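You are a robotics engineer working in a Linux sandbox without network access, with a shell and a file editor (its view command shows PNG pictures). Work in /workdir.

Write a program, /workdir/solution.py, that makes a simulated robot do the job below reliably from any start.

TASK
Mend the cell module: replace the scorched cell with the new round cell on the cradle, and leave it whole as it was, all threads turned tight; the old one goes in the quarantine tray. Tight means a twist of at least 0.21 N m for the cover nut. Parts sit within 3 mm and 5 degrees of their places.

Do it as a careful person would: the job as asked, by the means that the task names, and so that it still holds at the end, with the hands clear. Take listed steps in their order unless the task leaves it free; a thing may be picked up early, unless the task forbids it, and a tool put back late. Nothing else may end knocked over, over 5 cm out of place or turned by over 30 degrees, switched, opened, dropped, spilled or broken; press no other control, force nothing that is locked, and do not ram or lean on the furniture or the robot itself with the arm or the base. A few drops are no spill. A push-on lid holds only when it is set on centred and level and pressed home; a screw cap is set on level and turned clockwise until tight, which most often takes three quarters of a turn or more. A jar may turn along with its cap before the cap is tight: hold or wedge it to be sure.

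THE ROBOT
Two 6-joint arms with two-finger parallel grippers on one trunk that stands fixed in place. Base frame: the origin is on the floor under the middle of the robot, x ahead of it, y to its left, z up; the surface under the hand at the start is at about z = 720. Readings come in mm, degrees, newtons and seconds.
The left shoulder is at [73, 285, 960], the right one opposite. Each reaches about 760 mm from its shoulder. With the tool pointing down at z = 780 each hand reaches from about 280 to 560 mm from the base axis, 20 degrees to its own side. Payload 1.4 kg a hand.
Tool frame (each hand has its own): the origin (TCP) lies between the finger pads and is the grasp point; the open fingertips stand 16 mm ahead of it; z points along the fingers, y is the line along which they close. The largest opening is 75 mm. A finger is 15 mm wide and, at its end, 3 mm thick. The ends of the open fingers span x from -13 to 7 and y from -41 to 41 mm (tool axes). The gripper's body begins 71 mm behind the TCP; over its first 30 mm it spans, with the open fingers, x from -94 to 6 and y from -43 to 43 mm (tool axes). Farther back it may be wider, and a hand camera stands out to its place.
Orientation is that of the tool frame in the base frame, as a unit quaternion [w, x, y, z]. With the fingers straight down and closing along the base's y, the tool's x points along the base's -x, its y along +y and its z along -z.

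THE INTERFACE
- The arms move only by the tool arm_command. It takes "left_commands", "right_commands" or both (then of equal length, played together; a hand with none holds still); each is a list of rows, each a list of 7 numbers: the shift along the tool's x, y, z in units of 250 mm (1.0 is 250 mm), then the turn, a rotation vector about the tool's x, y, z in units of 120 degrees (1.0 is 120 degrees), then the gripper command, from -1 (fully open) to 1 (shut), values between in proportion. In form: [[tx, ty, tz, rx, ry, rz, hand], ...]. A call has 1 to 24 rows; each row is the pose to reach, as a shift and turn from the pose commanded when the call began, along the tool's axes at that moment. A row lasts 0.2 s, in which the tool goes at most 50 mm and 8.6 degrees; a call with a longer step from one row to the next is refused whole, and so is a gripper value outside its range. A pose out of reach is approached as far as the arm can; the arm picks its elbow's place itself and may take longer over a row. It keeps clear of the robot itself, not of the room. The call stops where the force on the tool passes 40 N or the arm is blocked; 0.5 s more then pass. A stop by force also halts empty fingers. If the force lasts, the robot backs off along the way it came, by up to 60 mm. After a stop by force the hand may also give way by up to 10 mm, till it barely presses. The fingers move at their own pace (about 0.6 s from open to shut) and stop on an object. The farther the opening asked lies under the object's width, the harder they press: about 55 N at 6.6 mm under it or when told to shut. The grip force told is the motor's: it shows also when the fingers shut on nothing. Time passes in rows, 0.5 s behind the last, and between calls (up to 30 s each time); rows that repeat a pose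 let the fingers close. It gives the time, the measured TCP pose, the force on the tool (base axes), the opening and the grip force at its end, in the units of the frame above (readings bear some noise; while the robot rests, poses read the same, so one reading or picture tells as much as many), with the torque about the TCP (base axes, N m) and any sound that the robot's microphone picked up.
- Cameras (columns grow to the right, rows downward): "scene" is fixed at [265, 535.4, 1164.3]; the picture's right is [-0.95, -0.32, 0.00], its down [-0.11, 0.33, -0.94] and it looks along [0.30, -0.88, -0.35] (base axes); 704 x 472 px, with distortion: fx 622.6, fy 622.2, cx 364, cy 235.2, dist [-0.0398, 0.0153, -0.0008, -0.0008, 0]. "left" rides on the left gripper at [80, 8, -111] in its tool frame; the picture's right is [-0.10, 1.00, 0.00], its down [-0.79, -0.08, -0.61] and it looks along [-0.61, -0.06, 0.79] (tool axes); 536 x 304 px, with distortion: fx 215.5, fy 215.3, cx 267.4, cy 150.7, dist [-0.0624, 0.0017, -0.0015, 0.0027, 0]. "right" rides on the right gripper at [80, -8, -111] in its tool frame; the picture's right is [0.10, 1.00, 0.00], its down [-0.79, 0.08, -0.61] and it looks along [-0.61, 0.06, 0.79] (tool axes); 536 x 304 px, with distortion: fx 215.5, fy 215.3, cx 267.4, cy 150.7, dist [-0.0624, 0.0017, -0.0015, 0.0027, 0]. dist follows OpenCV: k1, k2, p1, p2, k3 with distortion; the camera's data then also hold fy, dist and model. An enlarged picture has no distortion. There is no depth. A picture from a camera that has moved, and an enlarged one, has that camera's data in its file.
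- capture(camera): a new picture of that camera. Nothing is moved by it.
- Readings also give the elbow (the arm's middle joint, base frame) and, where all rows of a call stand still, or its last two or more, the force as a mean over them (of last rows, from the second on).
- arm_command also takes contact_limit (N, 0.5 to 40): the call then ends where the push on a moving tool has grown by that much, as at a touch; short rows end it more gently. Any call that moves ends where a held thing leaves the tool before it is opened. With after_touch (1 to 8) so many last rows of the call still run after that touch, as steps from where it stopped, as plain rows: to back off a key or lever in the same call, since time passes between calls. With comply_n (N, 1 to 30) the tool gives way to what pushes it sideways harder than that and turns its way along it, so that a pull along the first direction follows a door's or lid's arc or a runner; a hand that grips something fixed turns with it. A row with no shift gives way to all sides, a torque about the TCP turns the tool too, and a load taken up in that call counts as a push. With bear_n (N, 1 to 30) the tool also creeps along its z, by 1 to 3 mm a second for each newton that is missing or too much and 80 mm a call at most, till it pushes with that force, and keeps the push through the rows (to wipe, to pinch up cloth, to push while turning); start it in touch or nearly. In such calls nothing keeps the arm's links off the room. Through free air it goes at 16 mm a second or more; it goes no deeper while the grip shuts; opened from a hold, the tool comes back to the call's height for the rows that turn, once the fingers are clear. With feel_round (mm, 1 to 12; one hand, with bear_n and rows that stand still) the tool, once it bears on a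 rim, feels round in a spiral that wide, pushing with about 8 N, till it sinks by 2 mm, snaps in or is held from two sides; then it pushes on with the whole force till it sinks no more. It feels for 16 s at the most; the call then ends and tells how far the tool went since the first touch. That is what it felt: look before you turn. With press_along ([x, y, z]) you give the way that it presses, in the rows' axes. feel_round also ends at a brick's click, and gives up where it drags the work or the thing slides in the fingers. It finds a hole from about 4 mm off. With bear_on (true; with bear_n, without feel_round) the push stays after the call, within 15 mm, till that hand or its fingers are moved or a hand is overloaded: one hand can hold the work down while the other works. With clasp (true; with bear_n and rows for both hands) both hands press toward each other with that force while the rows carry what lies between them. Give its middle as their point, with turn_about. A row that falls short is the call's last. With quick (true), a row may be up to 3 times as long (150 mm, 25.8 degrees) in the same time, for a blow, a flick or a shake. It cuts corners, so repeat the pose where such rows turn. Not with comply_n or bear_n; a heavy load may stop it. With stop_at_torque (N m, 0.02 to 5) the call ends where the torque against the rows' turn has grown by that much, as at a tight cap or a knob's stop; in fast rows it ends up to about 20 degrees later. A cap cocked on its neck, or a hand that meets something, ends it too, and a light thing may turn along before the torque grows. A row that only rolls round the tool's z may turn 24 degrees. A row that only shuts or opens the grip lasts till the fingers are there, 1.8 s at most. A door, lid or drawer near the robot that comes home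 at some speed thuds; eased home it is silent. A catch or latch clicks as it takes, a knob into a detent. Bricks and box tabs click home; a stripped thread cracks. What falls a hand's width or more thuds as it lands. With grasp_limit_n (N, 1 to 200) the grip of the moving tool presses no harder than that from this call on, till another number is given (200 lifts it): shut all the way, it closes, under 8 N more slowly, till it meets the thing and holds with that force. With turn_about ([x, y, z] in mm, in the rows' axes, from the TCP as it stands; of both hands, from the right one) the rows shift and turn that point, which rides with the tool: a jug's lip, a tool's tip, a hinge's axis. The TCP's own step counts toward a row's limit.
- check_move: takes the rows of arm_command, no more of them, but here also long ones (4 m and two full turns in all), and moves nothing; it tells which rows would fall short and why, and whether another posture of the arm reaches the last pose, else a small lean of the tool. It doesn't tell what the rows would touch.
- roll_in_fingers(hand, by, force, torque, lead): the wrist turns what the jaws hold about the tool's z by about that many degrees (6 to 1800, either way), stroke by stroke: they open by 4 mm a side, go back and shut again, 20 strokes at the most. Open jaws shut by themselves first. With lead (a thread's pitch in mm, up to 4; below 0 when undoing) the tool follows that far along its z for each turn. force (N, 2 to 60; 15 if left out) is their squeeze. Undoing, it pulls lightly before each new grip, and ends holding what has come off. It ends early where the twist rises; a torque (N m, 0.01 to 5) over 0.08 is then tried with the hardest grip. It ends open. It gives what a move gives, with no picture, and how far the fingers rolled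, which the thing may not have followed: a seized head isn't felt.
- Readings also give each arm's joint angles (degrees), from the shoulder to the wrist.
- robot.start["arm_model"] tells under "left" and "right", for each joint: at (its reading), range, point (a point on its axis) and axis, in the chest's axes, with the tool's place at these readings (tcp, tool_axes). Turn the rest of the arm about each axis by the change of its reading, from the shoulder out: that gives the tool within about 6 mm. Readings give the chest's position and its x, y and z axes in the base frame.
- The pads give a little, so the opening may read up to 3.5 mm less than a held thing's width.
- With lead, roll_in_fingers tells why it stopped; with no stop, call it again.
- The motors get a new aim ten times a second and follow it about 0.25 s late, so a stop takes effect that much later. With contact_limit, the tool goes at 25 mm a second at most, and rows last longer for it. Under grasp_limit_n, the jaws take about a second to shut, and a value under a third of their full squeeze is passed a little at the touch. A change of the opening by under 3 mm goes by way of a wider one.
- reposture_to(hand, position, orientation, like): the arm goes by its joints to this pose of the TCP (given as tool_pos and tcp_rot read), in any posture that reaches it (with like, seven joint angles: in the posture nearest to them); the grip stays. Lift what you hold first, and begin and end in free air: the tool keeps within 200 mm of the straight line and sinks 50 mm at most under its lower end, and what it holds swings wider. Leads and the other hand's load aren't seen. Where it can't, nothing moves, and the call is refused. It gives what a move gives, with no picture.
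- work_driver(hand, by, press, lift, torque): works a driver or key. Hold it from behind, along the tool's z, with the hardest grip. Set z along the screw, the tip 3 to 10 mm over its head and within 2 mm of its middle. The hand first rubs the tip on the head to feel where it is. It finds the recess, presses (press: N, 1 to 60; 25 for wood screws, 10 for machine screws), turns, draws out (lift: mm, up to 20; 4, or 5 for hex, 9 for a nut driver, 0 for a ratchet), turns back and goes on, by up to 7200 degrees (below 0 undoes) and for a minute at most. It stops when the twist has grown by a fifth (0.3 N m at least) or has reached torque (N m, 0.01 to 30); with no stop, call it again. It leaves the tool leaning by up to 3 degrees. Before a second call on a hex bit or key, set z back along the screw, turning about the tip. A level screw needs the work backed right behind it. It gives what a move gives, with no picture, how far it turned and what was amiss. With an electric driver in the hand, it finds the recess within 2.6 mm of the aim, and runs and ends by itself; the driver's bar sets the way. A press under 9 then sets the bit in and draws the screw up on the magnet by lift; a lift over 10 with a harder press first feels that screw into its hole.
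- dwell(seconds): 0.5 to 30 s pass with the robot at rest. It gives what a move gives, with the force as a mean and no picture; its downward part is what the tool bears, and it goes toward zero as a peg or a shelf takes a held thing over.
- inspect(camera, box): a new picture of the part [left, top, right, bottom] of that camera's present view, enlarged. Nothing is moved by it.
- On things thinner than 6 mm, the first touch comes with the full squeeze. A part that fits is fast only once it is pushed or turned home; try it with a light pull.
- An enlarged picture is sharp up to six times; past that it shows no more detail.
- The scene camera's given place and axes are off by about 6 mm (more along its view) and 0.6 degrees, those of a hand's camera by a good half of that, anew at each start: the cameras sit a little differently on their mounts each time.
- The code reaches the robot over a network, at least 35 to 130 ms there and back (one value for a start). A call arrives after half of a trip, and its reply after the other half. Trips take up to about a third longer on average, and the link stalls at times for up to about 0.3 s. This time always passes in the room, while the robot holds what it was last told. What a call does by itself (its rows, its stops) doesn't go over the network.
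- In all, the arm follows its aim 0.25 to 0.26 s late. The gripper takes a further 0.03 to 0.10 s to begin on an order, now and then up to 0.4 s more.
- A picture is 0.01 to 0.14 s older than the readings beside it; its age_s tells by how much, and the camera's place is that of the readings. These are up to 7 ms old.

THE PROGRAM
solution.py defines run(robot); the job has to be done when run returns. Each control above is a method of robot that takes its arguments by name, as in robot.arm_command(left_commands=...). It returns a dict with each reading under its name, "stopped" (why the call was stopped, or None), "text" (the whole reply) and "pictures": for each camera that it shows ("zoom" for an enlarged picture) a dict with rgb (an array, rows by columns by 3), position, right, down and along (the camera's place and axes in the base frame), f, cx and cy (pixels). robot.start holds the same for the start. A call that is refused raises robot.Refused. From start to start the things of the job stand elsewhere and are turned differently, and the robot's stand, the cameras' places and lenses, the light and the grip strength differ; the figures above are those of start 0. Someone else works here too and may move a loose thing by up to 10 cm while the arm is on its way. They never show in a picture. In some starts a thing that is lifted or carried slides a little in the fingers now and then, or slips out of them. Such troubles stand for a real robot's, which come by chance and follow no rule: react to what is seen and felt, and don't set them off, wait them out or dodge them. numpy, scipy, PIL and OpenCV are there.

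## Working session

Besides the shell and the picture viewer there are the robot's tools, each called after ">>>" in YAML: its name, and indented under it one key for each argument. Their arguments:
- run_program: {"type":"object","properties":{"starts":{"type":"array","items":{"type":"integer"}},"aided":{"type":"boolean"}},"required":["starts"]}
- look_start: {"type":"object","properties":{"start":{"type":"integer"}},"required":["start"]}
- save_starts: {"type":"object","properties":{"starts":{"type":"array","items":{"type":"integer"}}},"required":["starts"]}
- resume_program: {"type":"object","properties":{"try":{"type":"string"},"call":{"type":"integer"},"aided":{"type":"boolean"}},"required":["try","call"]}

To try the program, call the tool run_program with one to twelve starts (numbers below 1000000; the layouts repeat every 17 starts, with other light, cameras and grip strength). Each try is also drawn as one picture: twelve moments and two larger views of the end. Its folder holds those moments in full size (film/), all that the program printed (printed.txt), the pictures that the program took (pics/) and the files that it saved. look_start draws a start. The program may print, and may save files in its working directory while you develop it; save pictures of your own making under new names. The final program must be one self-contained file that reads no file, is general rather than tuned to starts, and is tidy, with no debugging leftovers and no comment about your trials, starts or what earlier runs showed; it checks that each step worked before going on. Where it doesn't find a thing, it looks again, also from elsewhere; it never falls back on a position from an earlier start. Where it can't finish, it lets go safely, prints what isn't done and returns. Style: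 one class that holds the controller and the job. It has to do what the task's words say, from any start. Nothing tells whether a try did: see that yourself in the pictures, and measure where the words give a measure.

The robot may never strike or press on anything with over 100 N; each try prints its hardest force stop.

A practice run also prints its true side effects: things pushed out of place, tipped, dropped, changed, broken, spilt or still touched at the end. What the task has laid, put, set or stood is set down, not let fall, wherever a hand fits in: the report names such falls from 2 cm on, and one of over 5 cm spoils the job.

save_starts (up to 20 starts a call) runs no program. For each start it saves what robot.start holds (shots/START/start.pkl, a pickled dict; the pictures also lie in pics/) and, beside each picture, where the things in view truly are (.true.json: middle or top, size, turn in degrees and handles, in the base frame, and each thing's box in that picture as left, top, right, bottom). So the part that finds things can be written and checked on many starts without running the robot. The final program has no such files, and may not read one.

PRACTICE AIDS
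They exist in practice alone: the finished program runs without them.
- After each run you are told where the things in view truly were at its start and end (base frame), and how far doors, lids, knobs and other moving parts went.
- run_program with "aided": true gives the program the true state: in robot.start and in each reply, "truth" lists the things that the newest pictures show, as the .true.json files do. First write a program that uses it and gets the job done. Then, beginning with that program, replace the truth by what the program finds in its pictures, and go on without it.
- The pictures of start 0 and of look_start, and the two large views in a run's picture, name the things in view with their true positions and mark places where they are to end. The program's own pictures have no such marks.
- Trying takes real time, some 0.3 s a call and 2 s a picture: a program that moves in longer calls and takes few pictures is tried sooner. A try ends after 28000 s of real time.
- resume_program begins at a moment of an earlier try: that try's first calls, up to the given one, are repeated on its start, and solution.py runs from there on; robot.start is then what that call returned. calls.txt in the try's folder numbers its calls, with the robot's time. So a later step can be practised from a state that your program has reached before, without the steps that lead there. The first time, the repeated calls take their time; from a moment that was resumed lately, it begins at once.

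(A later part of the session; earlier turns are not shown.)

```bash
cd /workdir && cat src/64_map.py src/66_choose.py
```

```text
    # ------------------------------------------------------------ the map

    def note(self, name, pose, place="table", shape=None):
        """Put a thing on the map; the pose and shape of a part whose place is the module are in the module's axes."""
        self.things[name] = SimpleNamespace(pose=pose, place=place, shape=shape or kind_of(name).body)

    def fitted(self):
        return [name for name, thing in self.things.items() if thing.place == "module"]

    def where(self, name):
        thing = self.things[name]
        return self.things["module"].pose @ thing.pose if thing.place == "module" else thing.pose

    def look_of(self, name):
        if name == "module":
            return join(*(self.things[part].shape for part in [name] + self.fitted()))
        return kind_of(name).look

    def obstacles(self, ignore=()):
        """Shape and pose of all that stands on the table."""
        module = self.things.get("module")
        return [(thing.shape, module.pose if thing.place == "module" else thing.pose) for name, thing in self.things.items()
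                if name not in ignore and (module.place if thing.place == "module" else thing.place) not in ("hand", "lost")]

    def screens(self, name, hand):
        """What may hide a thing from the camera of this hand."""
        found = self.obstacles([name] + (self.fitted() if name == "module" else []))
        for arm in self.arms:
            if arm.held and arm.held.name != name:
                found.append((kind_of(arm.held.name).body, self.tool(arm) @ arm.held.grasp))
            if arm.held and arm.name != hand:
                found.append((hand_shape(arm.gap), self.tool(arm)))
        return found

    def park(self, arm):
        if np.abs(lookouts(arm)[-1] - arm.joints).max() > 4:
            self.travel(arm, lookouts(arm)[-1])

    def go(self, arm, joints):
        """Travel, with the other arm out of the way."""
        self.park(self.other(arm))
        self.travel(arm, joints)

    def guesses(self, view, name, centre, half):
        """Poses that a thing may have in a picture."""
        if name in PAINT:
            floor = CRADLE_AXIS - 16 if self.things[name].place == "cradle" else 0.0
            return cell_guesses(view, PAINT[name], centre, half, floor, self.screens(name, view.hand))
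        if name in NUTS:
            return [pose for pose in nut_guesses(view, centre, half) if self.clearance(pose[None, :3, 3] + 9 * Z, [name]) > 10]
        if name == "tray":
            return tray_guesses(view, centre, half)
        if name == "module" and "lid" not in self.fitted():
            return []
        poses = lid_guesses(view, TABLE + LID_TOP - LID_BOTTOM * (name == "lid"), centre, min(half, 300))
        return [pose if pose[:3, 0] @ self.things[name].pose[:3, 0] > 0 else pose @ spin(Z * 180) for pose in poses]

    def measure(self, view, name, guesses, reach=5.0):
        """The best fit of a thing in a picture from these guesses, or None if none is credible."""
        kind, screens = kind_of(name), self.screens(name, view.hand)
        shape = self.look_of(name)
        fits = [fit_edges(view, shape, guess, kind.spread, reach * (1 + (name == "tray")), screens, kind.middle) for guess in guesses]
        fits = [fit for fit in fits if fit.support > 0.65 and fit.count > (35 if name != "module" else 55 if fit.support > 0.88 else 100)]
        if name in PAINT:
            module = self.things["module"]
            fits = [fit for fit in fits if distance(module.shape, (inv(module.pose) @ fit.pose)[None, :3, 3]) > 8
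                    and np.diff(cell_likeness(view, [fit.pose, fit.pose @ spin(X * 180)], PAINT[name], screens)) < 0.3]
        return max(fits, key=lambda fit: fit.count * fit.support, default=None)

    def examine(self, arm, name, border=12.0):
        """Measure a thing at about its place on the map, and put the map right; its pose as this arm sees it, or None."""
        thing, kind = self.things[name], kind_of(name)
        view = self.snap(arm, carry(thing.pose, corners(self.look_of(name))), border)
        fit = self.measure(view, name, [thing.pose])
        if fit is None or fit.support < 0.9:
            nearby = [shift(*offset) @ thing.pose for offset in 6 * np.array([X, -X, Y, -Y, 0 * Z])]
            fit = self.measure(view, name, nearby + self.guesses(view, name, thing.pose[:2, 3], 130 + border))
        if fit is None:
            fit = self.measure(view, name, [shift(*turn(Z * yaw) @ X * far) @ thing.pose for far in (11, 18) for yaw in range(0, 360, 45)])
        if fit is None:
            return None
        height = carry(thing.pose, kind.middle)[2]
        if name in PAINT and abs(fit.pose[:3, 2] @ thing.pose[:3, 2]) < 0.7:
            height = TABLE + (35 if abs(fit.pose[2, 2]) > 0.7 else 16)
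        thing.pose, thing.view = resting(name, fit.pose, height), view
        if thing.place == "cradle":
            self.note("cradle", level(*thing.pose[:2, 3], heading(thing.pose[:3, 2])), shape=CRADLE)
        return fit.pose

    def spot(self, arm, name, view):
        """Look closely at whatever in a wide picture may be this thing; True once it is found."""
        thing = self.things[name]
        known = thing.pose
        centres = [(x, y) for x in (380, 600) for y in (-400, -130, 130, 400)]
        if name in ("module", "lid"):
            top = TABLE + LID_TOP - LID_BOTTOM * (name == "lid")
            tiles = [np.array([(x + dx, y + dy, top) for dx in (-100, 100) for dy in (-130, 130)]) for x, y in centres]
            tiles = [tile for tile in tiles if in_sight(view, carry(inv(view.pose), tile.mean(0)))]
            tiles.sort(key=lambda tile: norm(tile.mean(0) - known[:3, 3]))
            found = (self.guesses(self.snap(arm, tile), name, tile.mean(0), 260) for tile in tiles)
            guesses = (poses[len(poses) // 2] for poses in found if poses)
        else:
            guesses = sorted(self.guesses(view, name, (550, 0), 600), key=lambda pose: norm(pose[:3, 3] - known[:3, 3]))[:8]
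        for guess in guesses:
            thing.pose = resting(name, guess, carry(guess, kind_of(name).middle)[2] if name in PAINT else
                                 TABLE + kind_of(name).middle[2] - LID_BOTTOM * (name == "lid"))
            if self.examine(arm, name, 40) is not None:
                return True
        thing.pose = known
        return False

    def search(self, name):
        """Find a thing that isn't where the map has it, from one place after the other."""
        thing = self.things[name]
        around = thing.pose[:3, 3] * (1, 1, 0) + [(x, y, TABLE + 20) for x in (-90, 90) for y in (-90, 90)]
        arms = sorted(self.arms, key=lambda arm: norm(arm.read_pose[:3, 3] - thing.pose[:3, 3]))
        stations = [(arms[0], None)] + [(arm, joints) for arm in arms for joints in lookouts(arm)[::-1]]
        for arm in arms:
            close = self.viewpoints(arm, around, 1500, 170, 300)
            stations += [(arm, close[index]) for index in spread_out(close, 3)[:len(close)]]
        for arm, joints in stations:
            if joints is not None:
                self.go(arm, joints)
            if self.spot(arm, name, self.snap(arm)):
                thing.place = "table" if thing.place == "lost" else thing.place
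                return
        raise Trouble(f"the {name} is nowhere to be seen")

    def locate(self, arm, name):
        """The pose of a thing as this arm sees it, if it is about where the map has it; else it is sought, and None."""
        thing = self.things[name]
        if thing.place == "module":
            seen = self.locate(arm, "module")
            return None if seen is None else seen @ thing.pose
        expected, seen = thing.pose, self.examine(arm, name)
        if seen is None:
            self.search(name)
        elif name in ("tray", "module") or between(seen[:3, 2], expected[:3, 2]) < 15:
            moved = carry(thing.pose, corners(self.look_of(name))) - carry(expected, corners(self.look_of(name)))
            return seen if np.linalg.norm(moved, axis=1).max() < 22 else None
        return None

    def module_seen(self, arm):
        seen = self.locate(arm, "module")
        if seen is None:
            raise Trouble("the module has been moved")
        return seen

    def confirm(self, arm, name, module):
        """Look whether a part sits at its place on the module, which has this pose; if not, put the map right."""
        expected, kind = module @ self.things[name].pose, kind_of(name)
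        view = self.snap(arm, carry(expected, corners(kind.look)), 20)
        fit = self.measure(view, name, [shift(z=rise) @ expected for rise in (0, -3, 3, 8, 16)])
        if fit is None:
            self.note(name, expected, "lost")
        elif norm(carry(fit.pose, kind.middle) - carry(expected, kind.middle)) > 7:
            self.note(name, resting(name, fit.pose, carry(fit.pose, kind.middle)[2]))

    def sight(self, arm):
        """Add a sighting of the module to the calibration; a module that has been moved gets a new stand."""
        module, expected = self.things["module"], self.things["module"].pose
        doubt = (70, 40, 25, 20, 12)[min(len(arm.sightings), 4)]
        seen = self.examine(arm, "module", doubt * 0.7)
        if seen is not None:
            if not self.stands or norm((seen @ shift(z=80) - expected @ shift(z=80))[:3, 3]) > doubt:
                self.stands.append(module.pose)
            noise = np.array([0.4, 0.4, 0.4, 0.12, 0.1, 0.1]) * max(1, norm(module.view.pose[:3, 3] - seen[:3, 3]) / 350) ** 2
            arm.sightings.append((module.view, inv(module.view.pose) @ seen, noise, len(self.stands) - 1))
            self.calibrate()

    def survey(self):
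        """Find the module, the free table and the other things, and calibrate both arms on the module."""
        for arm in self.arms:
            self.anchor(arm)
        for arm in sorted(self.arms, key=lambda arm: -abs(arm.read_pose[1, 3])):
            self.park(arm)
            self.find_mount(arm)
        self.note("module", level(510, 0, -90), "lost", join(BASE, *(cell_in_pocket(x, True) for x in POCKETS)))
        self.note("lid", np.eye(4), "module")
        for name, x in NUTS.items():
            self.note(name, shift(x, 0, LID_TOP), "module", nut_on_stud(x))
        self.search("module")
        views = []
        for arm in self.arms:
            for joints in lookouts(arm):
                self.go(arm, joints)
                views.append((arm, self.snap(arm)))
                self.sight(arm)
        self.map_table(views)
        for arm in self.arms:
            module = self.things["module"].pose
            close = self.viewpoints(arm, carry(module, [(x, y, LID_TOP) for x in np.linspace(-110, 110, 9) for y in (-27, 27)]), 1500)
            weights = np.array([3, 1.5, 1, 1, 1.5, 0.6])
            close = [close[index] for index in spread_out(close * weights, 6)[:len(close)]]
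            while close:
                self.go(arm, close.pop(int(np.argmin([norm((joints - arm.joints) * weights) for joints in close]))))
                self.sight(arm)
        self.map_table(views)

    def map_table(self, views):
        """Map the bare table, the board, the tray and the new cell from the wide pictures."""
        for arm, view in views:
            view.pose = self.camera(arm, view)
        views, module = [view for _, view in views], self.things["module"].pose
        grid, bare, bright = table_map(views, module)
        self.table = SimpleNamespace(corner=grid[0, 0], depth=5 * cv2.distanceTransform(bare.astype(np.uint8), cv2.DIST_L2, 5))
        boards = [[fit_edges(view, BOARD_FACE, guess, (25, 8, 3, 3, 0.5, 2), 20, [(WHOLE, module)]) for view in views]
                  for guess in board_guesses(grid, bare, bright)]
        fits = max(([fit for fit in fits if fit.support > 0.6] for fits in boards), key=lambda fits: sum(fit.count for fit in fits), default=[])
        if sum(fit.count for fit in fits) > 400:
            poses = np.array([fit.pose for fit in fits if fit.count > 0.5 * max(other.count for other in fits)])
            middle = np.median(poses, 0)
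            self.note("board", level(*middle[:2, 3], heading(middle[:3, 0])) @ spin(-X * BOARD_LEAN), shape=BOARD)
        self.note("tray", module, "lost")
        fits = [self.measure(view, "tray", self.guesses(view, "tray", (550, 0), 600)) for view in views]
        if any(fits):
            self.note("tray", resting("tray", max(filter(None, fits), key=lambda fit: fit.count * fit.support).pose, TABLE + 20))
        else:
            self.search("tray")
        self.note("new cell", module, "cradle")
        poses = [pose for view in views for pose in self.guesses(view, "new cell", (550, 0), 600)[:1] if abs(pose[2, 2]) < 0.7]
        if poses:
            pose = min(poses, key=lambda pose: sum(min(norm(pose[:3, 3] - other[:3, 3]), 40) for other in poses))
            self.note("new cell", pose, "cradle")
            self.note("cradle", level(*pose[:2, 3], heading(pose[:3, 2])), shape=CRADLE)
        else:
            self.search("new cell")

    def rests(self, name, near):
        """Poses in which a part can rest on free table, each with a cost that prefers room and a short way."""
        if name == "lid":
            poses = [level(0, 0, heading(self.things["module"].pose[:3, 0]) + yaw, -LID_BOTTOM) for yaw in range(-60, 61, 20)]
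            foot, radius = np.array([(x, 0, 88) for x in (-85, -42, 0, 42, 85)]), 37
        elif name in NUTS:
            poses, foot, radius = [level(0, 0)], np.array([(0, 0, 9)]), 14
        else:
            poses = [standing(Z * (TABLE + 35), up) for up in (True, False)] + [lying(Z * (TABLE + 16), yaw) for yaw in range(0, 360, 30)]
            foot, radius = np.array([(0, 0, -20), (0, 0, 20)]), 20
        pitch = 50 if name in PAINT else 25
        places = np.array([shift(x, y) for x in range(250, 680, pitch) for y in range(-600, 601, pitch)])
        poses = (places[:, None] @ np.array(poses)).reshape(-1, 4, 4)
        points = carry(poses, foot)
        cells = np.clip(np.round((points - self.table.corner)[..., 1::-1] / 5).astype(int), 0, len(self.table.depth) - 1)
        inland = self.table.depth[cells[..., 0], cells[..., 1]].min(1) - radius
        room = self.clearance(points, [name]).min(1) - radius
        if name in NUTS and "old cell" not in self.things:
            room = np.minimum(room, distance(LID, carry(inv(self.lid_rest()), points)).min(1) - radius)
        costs = np.maximum(70 - room, 0) / 8 + np.maximum(70 - inland, 0) / 8 + np.linalg.norm(poses[:, :2, 3] - near[:2], axis=1) / 100
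        if name != "new cell" and "new cell" in self.things:
            costs += np.maximum(200 - np.linalg.norm((points - self.things["new cell"].pose[:3, 3])[..., :2], axis=2).min(1), 0) / 10
        if name in PAINT:
            costs += 25 * (np.abs(poses[:, 2, 2]) < 0.7)
        costs += np.maximum(28 - np.minimum(room, inland), 0)
        good = (inland > 12) & (room > 14) & (np.hypot(poses[:, 0, 3] - 60, np.abs(poses[:, 1, 3]) - 300) < 560)
        return list(zip(poses[good], costs[good]))

    def lid_rest(self):
        """Where the lid is going to be laid."""
        return self.plan("lid", self.rests("lid", self.where("lid")[:3, 3]), lid_grasps()).end

    # ------------------------------------------------------------ choosing arm, grasp and way

    def ease(self, arm, name, tools, opening, lift):
        """How well the open hand fits at each of these poses, behind it and above it: spare room and reach, up to 14 mm."""
        joints = solve(arm, np.stack([tools, tools @ shift(z=-35), shift(z=lift) @ tools]))
        reach = np.minimum(np.minimum(14, 1.2 * leeway(joints[0]) - 3), spare_reach(joints).min(0))
        spare, good = reach.copy(), reach > 0
        if good.any():
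            spare[good] = np.minimum(reach[good], self.room(arm, joints[:, good], [name], opening, alone=True).min(0))
        return spare, reach

    def best_tool(self, arm, name, pose, grasp):
        """The cost and the best of the tool's poses that hold a part at this pose with this grasp."""
        tools = pose @ spins_of(name) @ grasp.pose
        spare, reach = self.ease(arm, name, tools, grasp.opening, self.lift_at(name, pose))
        around = np.maximum(np.roll(spare, 1), -2) + np.maximum(np.roll(spare, -1), -2)
        best = np.argmax(spare + 0.1 * around + 0.1 * reach + 0.03 * leeway(solve(arm, tools)))
        return (24 / (spare[best] + 0.5) + (14 - reach[best]) / 2 if spare[best] > 1 else np.inf), tools[best]

    def plan(self, name, goals, grasps, last=None, steepest=90.0):
        """Arm, grasp and end pose of the first leg of the cheapest way to a goal, by way of the table if need be.

        Goals come with their costs. At the goal the tool may lean by steepest at the most; last names its arm and grasp.
        """
        start, stops = self.where(name), [] if name == "lid" else self.rests(name, goals[0][0][:3, 3])
        poses, extra = map(np.array, zip((start, 0.0), *goals, *stops))
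        is_goal = np.arange(len(poses)) <= len(goals)
        is_goal[0] = False
        ways = [(arm, grasp) for arm in self.arms for grasp in grasps]
        price = 12 + np.array([grasp.cost for _, grasp in ways])
        costs = np.full((len(ways), len(poses)), np.inf)
        for row, (arm, grasp) in zip(costs, ways):
            tools, hand = poses[:, None] @ (spins_of(name)[::2] @ grasp.pose), hand_balls(grasp.opening)
            over = (tools[..., 2, :3] @ hand[:, :3].T + tools[..., 2, 3:] - hand[:, 3]).min(-1) - TABLE
            may_end = (-tools[..., 2, 2] > np.cos(np.radians(steepest + 1))) & (not last or (last[0] is arm and last[1] is grasp))
            good = (over > -1) & (may_end | ~is_goal[:, None])
            reach = np.full(good.shape, -1.0)
            reach[good] = np.minimum(14, spare_reach(inverse(arm, tools[good])) + 2)
            spare = np.minimum(over + 2, reach)
            row[:] = np.where(spare > 1, 24 / (np.abs(spare) + 0.5) + (14 - reach) / 2, np.inf).min(1)
        checked = set()
        while True:
            so_far, steps = np.where(np.arange(len(poses)) == 0, 0.0, np.inf), []
            for _ in range(3 if stops else 1):
                taken = np.where(is_goal, np.inf, so_far) + costs
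                put = (taken.min(1) + price)[:, None] + costs + extra
                steps.append((taken.argmin(1), put.argmin(0), np.where(is_goal, put.min(0), np.inf)))
                so_far = put.min(0)
            count, end = np.unravel_index(np.argmin([total for _, _, total in steps]), (len(steps), len(poses)))
            if np.isinf(steps[count][2][end]):
                raise Trouble(f"no arm can move the {name} to its place")
            legs = []
            for source, way, _ in steps[count::-1]:
                legs.append((way[end], source[way[end]], end))
                end = legs[-1][1]
            unchecked = {(way, place) for way, *places in legs for place in places} - checked
            if not unchecked:
                way, _, end = legs[-1]
                return SimpleNamespace(arm=ways[way][0], grasp=ways[way][1], end=poses[end], final=is_goal[end], legs=legs)
            for way, place in unchecked:
                costs[way, place] = self.best_tool(ways[way][0], name, poses[place], ways[way][1])[0]
            checked |= unchecked

    def lift_at(self, name, pose):
        """How far a part at this pose must rise to be clear."""
        if norm(carry(inv(self.things["module"].pose), pose[:3, 3])[:2] * (0.3, 1)) < 36:
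            return 48.0 if name == "lid" else 80.0 if name in PAINT else 20.0
        return 50.0 if norm((pose - self.things["tray"].pose)[:2, 3]) < 70 else 30.0
```

```bash
cd /workdir && cat src/70_handle.py src/72_line.py src/80_job.py src/99_run.py
```

```text
    # ------------------------------------------------------------ picking and placing

    def move(self, arm, pose, pace=8.0):
        if not self.slide(arm, pose, pace):
            raise Trouble(f"the {arm.name} hand was stopped: {self.reason}")

    def close(self, arm, name, grasp):
        self.grip(arm, grasp.width - 12)
        if not -5 < arm.gap - grasp.width < 2.5:
            raise Trouble(f"the fingers missed the {name}")

    def hold(self, arm, name, grasp, pose):
        """Note that the hand has a part, which has this pose."""
        arm.held = SimpleNamespace(name=name, grasp=inv(self.tool(arm)) @ pose, width=grasp.width, opening=grasp.opening)
        self.note(name, pose, "hand")

    def check_hold(self, arm):
        """Make sure that the hand still has its part, and measure how that sits in the fingers."""
        held, kind, tool = arm.held, kind_of(arm.held.name), self.tool(arm)
        if arm.gap < held.width - 6:
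            raise Trouble(f"the {held.name} slipped out of the fingers")
        view = self.snap(arm, carry(tool @ held.grasp, corners(kind.look)), 10)
        axes = np.abs(held.grasp[:3, :3].T)
        spread = np.r_[axes @ (4, 0.7, 4), np.minimum(axes @ (1, 6, 1), (9, 9, 9 if held.name == "lid" else 0.01))]
        middle = carry(held.grasp, kind.middle)
        centred = shift(y=-middle[1]) @ held.grasp

        def best(guesses):
            return max((fit_edges(view, kind.look, guess, spread, 4, (), kind.middle) for guess in guesses),
                       key=lambda fit: fit.count * fit.support)

        fit = best([tool @ centred])
        if fit.support < 0.9:
            fit = best(tool @ shift(x, 0, z) @ centred for x in (-5, 0, 5) for z in (-5, 0, 5, 10))
        if held.name == "lid":
            fit = best(fit.pose @ shift(x) for x in (0, -SLOT_PITCH, SLOT_PITCH))
        if fit.support > 0.6:
            held.grasp = inv(tool) @ fit.pose
        return fit.support > 0.6

    def take(self, arm, name, grasp):
        """Grip a part and lift it clear; False if it was not where it was expected."""
        planned = self.where(name)
        tool, lift = self.best_tool(arm, name, planned, grasp)[1], self.lift_at(name, planned)
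        self.grip(arm, grasp.opening)
        self.go(arm, solve(arm, tool @ shift(z=-35)))
        seen = self.locate(arm, name)
        if seen is None:
            return False
        tool, spare = seen @ inv(planned) @ tool, grasp.opening - grasp.width
        for back in (24, 0):
            self.move(arm, tool @ shift(z=-back), 5)
            self.settle(arm, tool @ shift(z=-back), across=min(1.5, spare / 6), depth=1.2 + back / 6, tilt=1.5)
        before = self.tool(arm)
        self.close(arm, name, grasp)
        self.hold(arm, name, grasp, self.tool(arm) @ inv(before) @ seen)
        tool = seen @ inv(arm.held.grasp)
        for rise in np.linspace(0, lift, 4)[1:]:
            self.move(arm, shift(z=rise) @ tool, 5)
        self.check_hold(arm)
        return True

    def tool_for(self, arm, pose):
        """The cost and the best pose of the tool that sets the held part down at a pose; it may sit a little deep."""
        held, hand = arm.held, hand_balls(arm.held.opening)
        lowest = (carry(pose @ inv(held.grasp), hand[:, :3])[:, 2] - hand[:, 3]).min()
        slack = shift(z=4 + np.clip(TABLE + 1 - lowest, 0, 8))
        cost, tool = self.best_tool(arm, held.name, slack @ pose, Grasp(inv(held.grasp), held.width, held.opening))
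        return cost, inv(slack) @ tool

    def hover(self, arm, pose, aside=(0, 0, 0)):
        """Carry the held part over a pose; returns that pose, turned about the part's axis as suits the arm best."""
        held = arm.held
        tool = self.tool_for(arm, pose)[1]
        self.go(arm, solve(arm, shift(*(aside + Z * self.lift_at(held.name, pose))) @ tool))
        pose = tool @ held.grasp
        self.check_hold(arm)
        return pose

    def lower(self, arm, pose, beyond=15.0):
        """Lower the held part to a pose and past it till it bears; returns how far above the pose it came to rest."""
        tool = pose @ inv(arm.held.grasp)
        for depth in np.arange(0, beyond + 1, 4.0):
            self.move(arm, shift(z=-depth) @ tool, 3)
            over = self.tool(arm)[2, 3] - tool[2, 3]
            if over + depth > 5.5:
                break
        return over

    def let_go(self, arm, opening):
        """Take the strain off the arm, then open the fingers."""
        self.send(arm, [arm.joints] * 2)
        self.grip(arm, opening)

    def release(self, arm):
        """Let go of the held part and draw back."""
        held, arm.held = arm.held, None
        self.note(held.name, self.tool(arm) @ held.grasp)
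        roomy = self.room(arm, arm.joints, [held.name], held.opening + 10) > min(3, self.room(arm, arm.joints, [held.name], held.opening) - 1)
        self.let_go(arm, held.opening + 10 * roomy)
        for length in (14, 24):
            self.draw_back(arm, length)

    def set_down(self, arm, pose):
        """Set the held part on the table or in the tray, and see that it stays."""
        name = arm.held.name
        self.move(arm, shift(z=6) @ pose @ inv(arm.held.grasp), 5)
        self.settle(arm, shift(z=5) @ pose @ inv(arm.held.grasp), across=3, depth=3, tilt=1.0, tries=4)
        self.lower(arm, pose)
        self.release(arm)
        self.things[name].pose = resting(name, self.things[name].pose, carry(pose, kind_of(name).middle)[2])
        if self.examine(arm, name) is None:
            self.search(name)

    def handiest(self, arm, goals):
        """Of poses with their costs, the best one for the held part as it sits in the fingers, or None."""
        best = (np.inf, None)
        for pose, cost in sorted(goals, key=lambda goal: goal[1]):
            if cost + 2 < best[0] and norm((carry(pose, kind_of(arm.held.name).middle) - arm.root)[:2]) < 720:
                best = min(best, (cost + self.tool_for(arm, pose)[0], pose), key=lambda choice: choice[0])
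        return best[1]

    def put_aside(self, arm):
        """Set the held part on the handiest free spot."""
        pose = self.handiest(arm, self.rests(arm.held.name, self.tool(arm)[:3, 3]))
        if pose is None:
            raise Trouble(f"there is no free spot for the {arm.held.name}")
        self.set_down(arm, self.hover(arm, pose))

    def fetch(self, name, goals, grasps, **limits):
        """Take a part with an arm and a grasp that can bring it to a goal; goals gives their poses and costs anew."""
        for _ in range(8):
            if self.things[name].place == "lost":
                self.search(name)
            leg = self.plan(name, goals(), grasps, **limits)
            if self.take(leg.arm, name, leg.grasp):
                end = self.handiest(leg.arm, [(leg.end, 0.0)])
                if end is None and leg.final:
                    end = self.handiest(leg.arm, goals())
                if end is None:
                    self.put_aside(leg.arm)
                elif leg.final:
                    return leg.arm, end
                else:
                    self.set_down(leg.arm, self.hover(leg.arm, end))
        raise Trouble(f"the {name} could not be picked up")

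    # ------------------------------------------------------------ lining a held part up with the module

    def take_post(self, arm, known, size):
        """Bring the other arm's camera to where it adds most to what is known of the held part's place."""
        other, name, pose = self.other(arm), arm.held.name, self.tool(arm) @ arm.held.grasp
        look, screens = kind_of(name).look, self.screens(name, other.name)
        posts = self.viewpoints(other, carry(pose, corners(look)), 5000, 70, 380, 14)
        posts = posts[self.room(other, posts) > 40]
        eyes, best = (forward(other, posts) @ other.mount)[:, :3, 3], []
        weights = sight_weight(eyes - carry(pose, foot_of(name, pose)), size)
        for index in np.argsort(level_doubt(known + weights))[:80]:
            points = carry(pose, edges(look, carry(inv(pose), eyes[index]))[::3, :3])
            share = unscreened(points, eyes[index], screens).mean()
            if share > 0.45:
                best.append((level_doubt(known + share ** 2 * weights[index]), index))
        for _, index in sorted(best)[:5]:
            if self.route(other, posts[index]) is not None:
                self.travel(other, posts[index])
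                return True
        return False

    def compare(self, arm, viewer):
        """The held part's pose in the module's axes, and the ray to it, from one picture of both; or None."""
        name, module = arm.held.name, self.things["module"].pose
        kind, pose = kind_of(name), self.tool(arm) @ arm.held.grasp
        foot = carry(pose, foot_of(name, pose))
        around = foot + [(x, y, z) for x in (-45, 45) for y in (-45, 45) for z in (-30, 0)]
        view = self.snap(viewer, np.vstack([carry(pose, corners(kind.look)), carry(module, corners(BASE)) if name == "lid" else around]))
        offsets = np.vstack([np.zeros(3), 5 * np.eye(3), -5 * np.eye(3)])

        def best(name, shape, guess, spread, pivot):
            screens = self.screens(name, viewer.name)
            return max((fit_edges(view, shape, shift(*offset) @ guess, spread, 3, screens, carry(inv(guess), pivot)) for offset in offsets),
                       key=lambda fit: fit.count * fit.support)

        base = best("module", self.look_of("module"), module, (4, 4, 4, 0.1, 0.1, 2), foot)
        part = best(name, kind.look, pose, (4, 4, 4, 0.5, 0.5, 1 if name == "lid" else 0.01), foot)
        if min(base.support, part.support) < 0.6 or base.count < 40 or part.count < 15:
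            return None
        return inv(base.pose) @ part.pose, foot - view.pose[:3, 3]

    def line_up(self, arm, seat, mouth, scatter=0.0):
        """Bring the held part just over the mouth of its seat, by pictures from several sides; returns the seat's true pose."""
        name, grasp, module = arm.held.name, arm.held.grasp, self.things["module"].pose
        foot, size = foot_of(name, seat), 27.0 if name in NUTS else 55.0
        self.move(arm, shift(z=mouth + 10) @ module @ seat @ inv(grasp), 6)
        known, pull, turns = np.diag([0.1, 0.1, 0.3]), np.zeros(3), []
        for look in range(name == "lid", 4):
            if look and (level_doubt(known) < 0.65 or not self.take_post(arm, known, size)):
                break
            seen = self.compare(arm, self.other(arm) if look else arm)
            if seen is not None:
                measured, believed = (pose @ shift(*foot) for pose in (module @ seen[0], self.tool(arm) @ grasp))
                weight = sight_weight(seen[1], size)
                known, pull = known + weight, pull + weight @ (measured - believed)[:3, 3]
                turns.append(angles(measured[:3, :3] @ believed[:3, :3].T))
        self.park(self.other(arm))
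        rotation = turn(np.mean(turns, 0)) if name == "lid" and turns else np.eye(3)
        believed = self.tool(arm) @ grasp @ shift(*foot)
        measured = frame(rotation @ believed[:3, :3], believed[:3, 3] + np.linalg.solve(known, pull))
        pose = shift(*scatter * unit(self.random.normal(size=3) * (1, 1, 0))) @ believed @ inv(measured) @ module @ seat
        self.move(arm, shift(z=mouth + 4) @ pose @ inv(grasp), 4)
        self.settle(arm, shift(z=mouth + 3) @ pose @ inv(grasp), carry(grasp, foot), across=0.5, depth=1.5, tilt=0.5 if name == "lid" else 0.9)
        return pose

    # ------------------------------------------------------------ the job

    def remove_lid(self):
        if self.things["lid"].place == "module":
            arm, pose = self.fetch("lid", lambda: self.rests("lid", self.where("lid")[:3, 3]), lid_grasps())
            self.set_down(arm, self.hover(arm, pose))
        if self.things["lid"].place == "lost":
            self.search("lid")

    def find_scorched(self):
        """See which cell is scorched and which way up each one stands."""
        module = self.things["module"]
        seats = np.array([shift(x, 0, POCKET_FLOOR + 35) for x in POCKETS])
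        for arm in sorted(self.arms, key=lambda arm: norm(arm.root - module.pose[:3, 3])):
            close = self.viewpoints(arm, carry(module.pose, corners(module.shape)), 2500, 110, 260)
            across = carry(inv(module.pose), (forward(arm, close) @ arm.mount)[:, :3, 3])
            for joints in close[np.argsort(-np.abs(unit(across - 45 * Z)[:, 1]))[:3]]:
                self.go(arm, joints)
                seen = self.locate(arm, "module")
                if seen is None:
                    continue
                brown, green, red = (paint_share(module.view, seen @ seats, heights, paint) for heights, paint in
                                     (((-8, 0, 8), "brown"), ((-8, 0, 8), "green"), ((21, 26, 31), "red")))
                scorched, red_up = (brown - green).argmax(), red > 0.5
                if brown[scorched] > 0.4 and np.delete(green, scorched).min() > 0.5 and np.abs(red - 0.5).min() > 0.2:
                    cells = [cell_in_pocket(x, up) for x, up in zip(POCKETS, red_up)]
                    self.seat, self.seated = standing(seats[scorched, :3, 3], red_up[scorched]), cells.pop(scorched)
                    module.shape = join(BASE, pocket_rim(POCKETS[scorched]), *cells)
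                    self.note("old cell", self.seat, "module", self.seated)
                    return
        raise Trouble("no cell looks scorched")

    def tray_rests(self):
        tray = self.things["tray"].pose
        return ([(tray @ standing((x, y, TRAY_FLOOR + 35), red_up), np.hypot(x, 2 * y) / 15)
                 for x in (-28, 0, 28) for y in (-13, 0, 13) for red_up in (True, False)]
                + [(tray @ lying((0, y, TRAY_FLOOR + 16), yaw), 5.0) for y in (-10, 0, 10) for yaw in (0, 180)])

    def in_tray(self, name):
        place = carry(inv(self.things["tray"].pose), self.where(name)[:3, 3])
        return self.things[name].place == "table" and abs(place[0]) < 55 and abs(place[1]) < 42

    def quarantine(self):
        if not self.in_tray("old cell"):
            arm, pose = self.fetch("old cell", self.tray_rests, cell_grasps())
            for _ in range(3):
                pose = inv(self.things["tray"].pose) @ self.hover(arm, pose)
                if self.locate(arm, "tray") is not None:
                    self.set_down(arm, self.things["tray"].pose @ pose)
                    break
                pose = self.handiest(arm, self.tray_rests())
                if pose is None:
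                    break
        if not self.in_tray("old cell"):
            raise Trouble("the old cell is not in the tray")

    def ease_down(self, arm, pose, mouth):
        """Lower the held part through the mouth of its seat, stirring it where it binds; False if it does not go home."""
        grasp, point = arm.held.grasp, foot_of(arm.held.name, pose)
        over, jams, stuck = mouth + 1, 0, False
        while over > (4.0 if arm.held.name == "lid" and jams < 3 else 6.0):
            shares = np.linspace(0, 1, 16 if stuck else 4)[1:]
            radii, phases = stuck * (1 + 0.6 * jams) * np.sin(np.pi * shares) ** 0.5, 11 * shares + 2.4 * jams
            heights = over + 4 * stuck - shares * (9 + stuck * (4 + 1.5 * jams))
            poses = [shift(radius * np.cos(phase), radius * np.sin(phase), height) @ pose
                     @ spin(Z * 0.45 * radius * np.sin(0.7 * phase)) for radius, phase, height in zip(radii, phases, heights)]
            if not self.follow(arm, solve(arm, np.array(poses) @ inv(grasp))):
                raise Trouble(f"the {arm.held.name} was stopped on its way in")
            before, over = over, carry(self.tool(arm) @ grasp, point)[2] - carry(pose, point)[2]
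            stuck = before - over < 3.0
            jams += stuck
            if jams > 6 or (over > mouth - 2 and jams > 3 * (arm.held.name == "lid")):
                return False
        self.lower(arm, pose)
        return True

    def mate(self, arm, seat, mouth):
        """Put the held part into its seat on the module, which it enters so far above that."""
        for attempt in range(6):
            pose = self.line_up(arm, seat, mouth, 0.4 * attempt * (attempt > 1))
            if self.ease_down(arm, pose, mouth):
                return
            self.move(arm, shift(z=mouth + 9) @ pose @ inv(arm.held.grasp), 3)
            self.check_hold(arm)
        raise Trouble(f"the {arm.held.name} does not go home")

    def leave_fitted(self, arm, pose, shape=None):
        """Let go of a part at this pose on the module, and see that it sits there."""
        name = arm.held.name
        self.release(arm)
        self.note(name, pose, "module", shape)
        self.module_seen(arm)
        self.confirm(arm, name, self.things["module"].pose)
        if name not in self.fitted():
            raise Trouble(f"the {name} is not at its place")

    def fit_cell(self):
        if self.things["new cell"].place != "module":
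            arm, pose = self.fetch("new cell", lambda: [(self.things["module"].pose @ self.seat, 0.0)], cell_grasps(), steepest=20)
            seat = inv(self.things["module"].pose) @ self.hover(arm, pose)
            self.module_seen(arm)
            self.mate(arm, seat, POCKET_RIM - POCKET_FLOOR)
            self.leave_fitted(arm, self.seat, self.seated)

    def fit_lid(self):
        """The lid hides the module from the hand's camera, so that looks first with the lid held aside."""
        if self.things["lid"].place != "module":
            arm, pose = self.fetch("lid", lambda: [(self.things["module"].pose, 0.0)], lid_grasps())
            self.hover(arm, pose, 110 * pose[:3, 1] * np.sign(pose[:3, 1] @ (arm.root - pose[:3, 3])) + 6 * Z)
            self.module_seen(arm)
            self.mate(arm, np.eye(4), STUD_TOP - LID_BOTTOM)
            self.leave_fitted(arm, np.eye(4))

    def face(self, name):
        """Bring a hand's camera to where it sees the whole of a thing; returns its arm."""
        thing = self.things[name]
        for arm in sorted(self.arms, key=lambda arm: norm(arm.root - thing.pose[:3, 3])):
            close = self.viewpoints(arm, carry(thing.pose, corners(self.look_of(name))), 2500, 110, 260)
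            if len(close):
                self.go(arm, close[np.abs(close - arm.joints).sum(1).argmin()])
                return arm
        raise Trouble(f"no camera can be brought to the {name}")

    def look_over_module(self):
        """See where the module stands, and which of the parts that should be on it are there."""
        arm = self.face("module")
        if self.locate(arm, "module") is None:
            arm = self.face("module")
            self.module_seen(arm)
        for name in self.fitted():
            if name not in PAINT or "lid" not in self.fitted():
                self.confirm(arm, name, self.things["module"].pose)

    def check_job(self):
        self.look_over_module()
        missing = {"new cell", "lid", *NUTS} - set(self.fitted())
        if missing:
            raise Trouble(f"the module lacks its {' and '.join(missing)}")
        for name in ("tray", "old cell"):
            self.locate(self.face(name), name)
        self.quarantine()

    def lifts_clear(self, arm):
        """Lift the held part away from what it is near, as far as the arm reaches; False if it turns out to be fixed."""
        start = self.tool(arm)
        if self.room(arm, arm.joints, alone=True) > 6:
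            return True
        lift = self.lift_at(arm.held.name, start @ arm.held.grasp)
        while lift > 0 and leeway(solve(arm, shift(z=lift) @ start)) < -3:
            lift -= 4
        self.slide(arm, shift(z=lift) @ start)
        if self.tool(arm)[2, 3] - start[2, 3] > lift - 11:
            return True
        self.slide(arm, start)
        return False

    def free_hand(self, arm):
        """Set down what the hand holds, or let go of what is fixed or gone, and draw back."""
        held, start = arm.held, self.tool(arm)
        if held and arm.gap > held.width - 6 and self.lifts_clear(arm):
            return self.put_aside(arm)
        if held:
            arm.held, self.things[held.name].place = None, "lost"
            self.things[held.name].pose = resting(held.name, start @ held.grasp, TABLE + 16)
        self.grip(arm, max(arm.opening, arm.gap + 18))
        if self.room(arm, arm.joints, alone=True) < 20:
            self.draw_back(arm, 38)

    def recover(self):
        for arm in self.arms:
            self.anchor(arm)
            self.free_hand(arm)
        if "new cell" in self.things:
            self.look_over_module()

    def persist(self, what, step, tries=5):
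        """Do a step, putting things in order and trying again after a mishap; True if it got done."""
        for attempt in range(tries):
            try:
                if attempt:
                    self.recover()
                step()
                return True
            except (Trouble, self.robot.Refused) as trouble:
                print(f"Trouble with {what}: {trouble}")
        return False

    def withdraw(self):
        for arm in self.arms:
            self.free_hand(arm)
        for arm in sorted(self.arms, key=lambda arm: arm.read_pose[2, 3]):
            self.park(arm)

    def steps(self):
        return [("looking over the table", self.survey),
                *((f"taking the {name} off", lambda name=name: self.remove_nut(name)) for name in NUTS),
                ("taking the lid off", self.remove_lid),
                ("finding the scorched cell", self.find_scorched),
                ("putting the scorched cell in the tray", self.quarantine),
                ("fitting the new cell", self.fit_cell),
                ("putting the lid back", self.fit_lid),
                *((f"putting the {name} back", lambda name=name: self.fit_nut(name)) for name in NUTS),
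                *((f"tightening the {name}", lambda name=name, share=share: self.tighten(name, share * TIGHT))
                  for name, share in (("right nut", 0.8), ("left nut", 1.6), ("right nut", 1.6))),
                ("checking the job", self.check_job)]

    def work(self):
        steps = self.steps()
        while steps and self.persist(*steps[0]):
            steps.pop(0)
        self.persist("drawing the hands back", self.withdraw, 2)
        print("Not done: " + ", ".join(what for what, _ in steps) if steps else "The module is mended.")


def run(robot):
    CellModuleRepair(robot).work()
```

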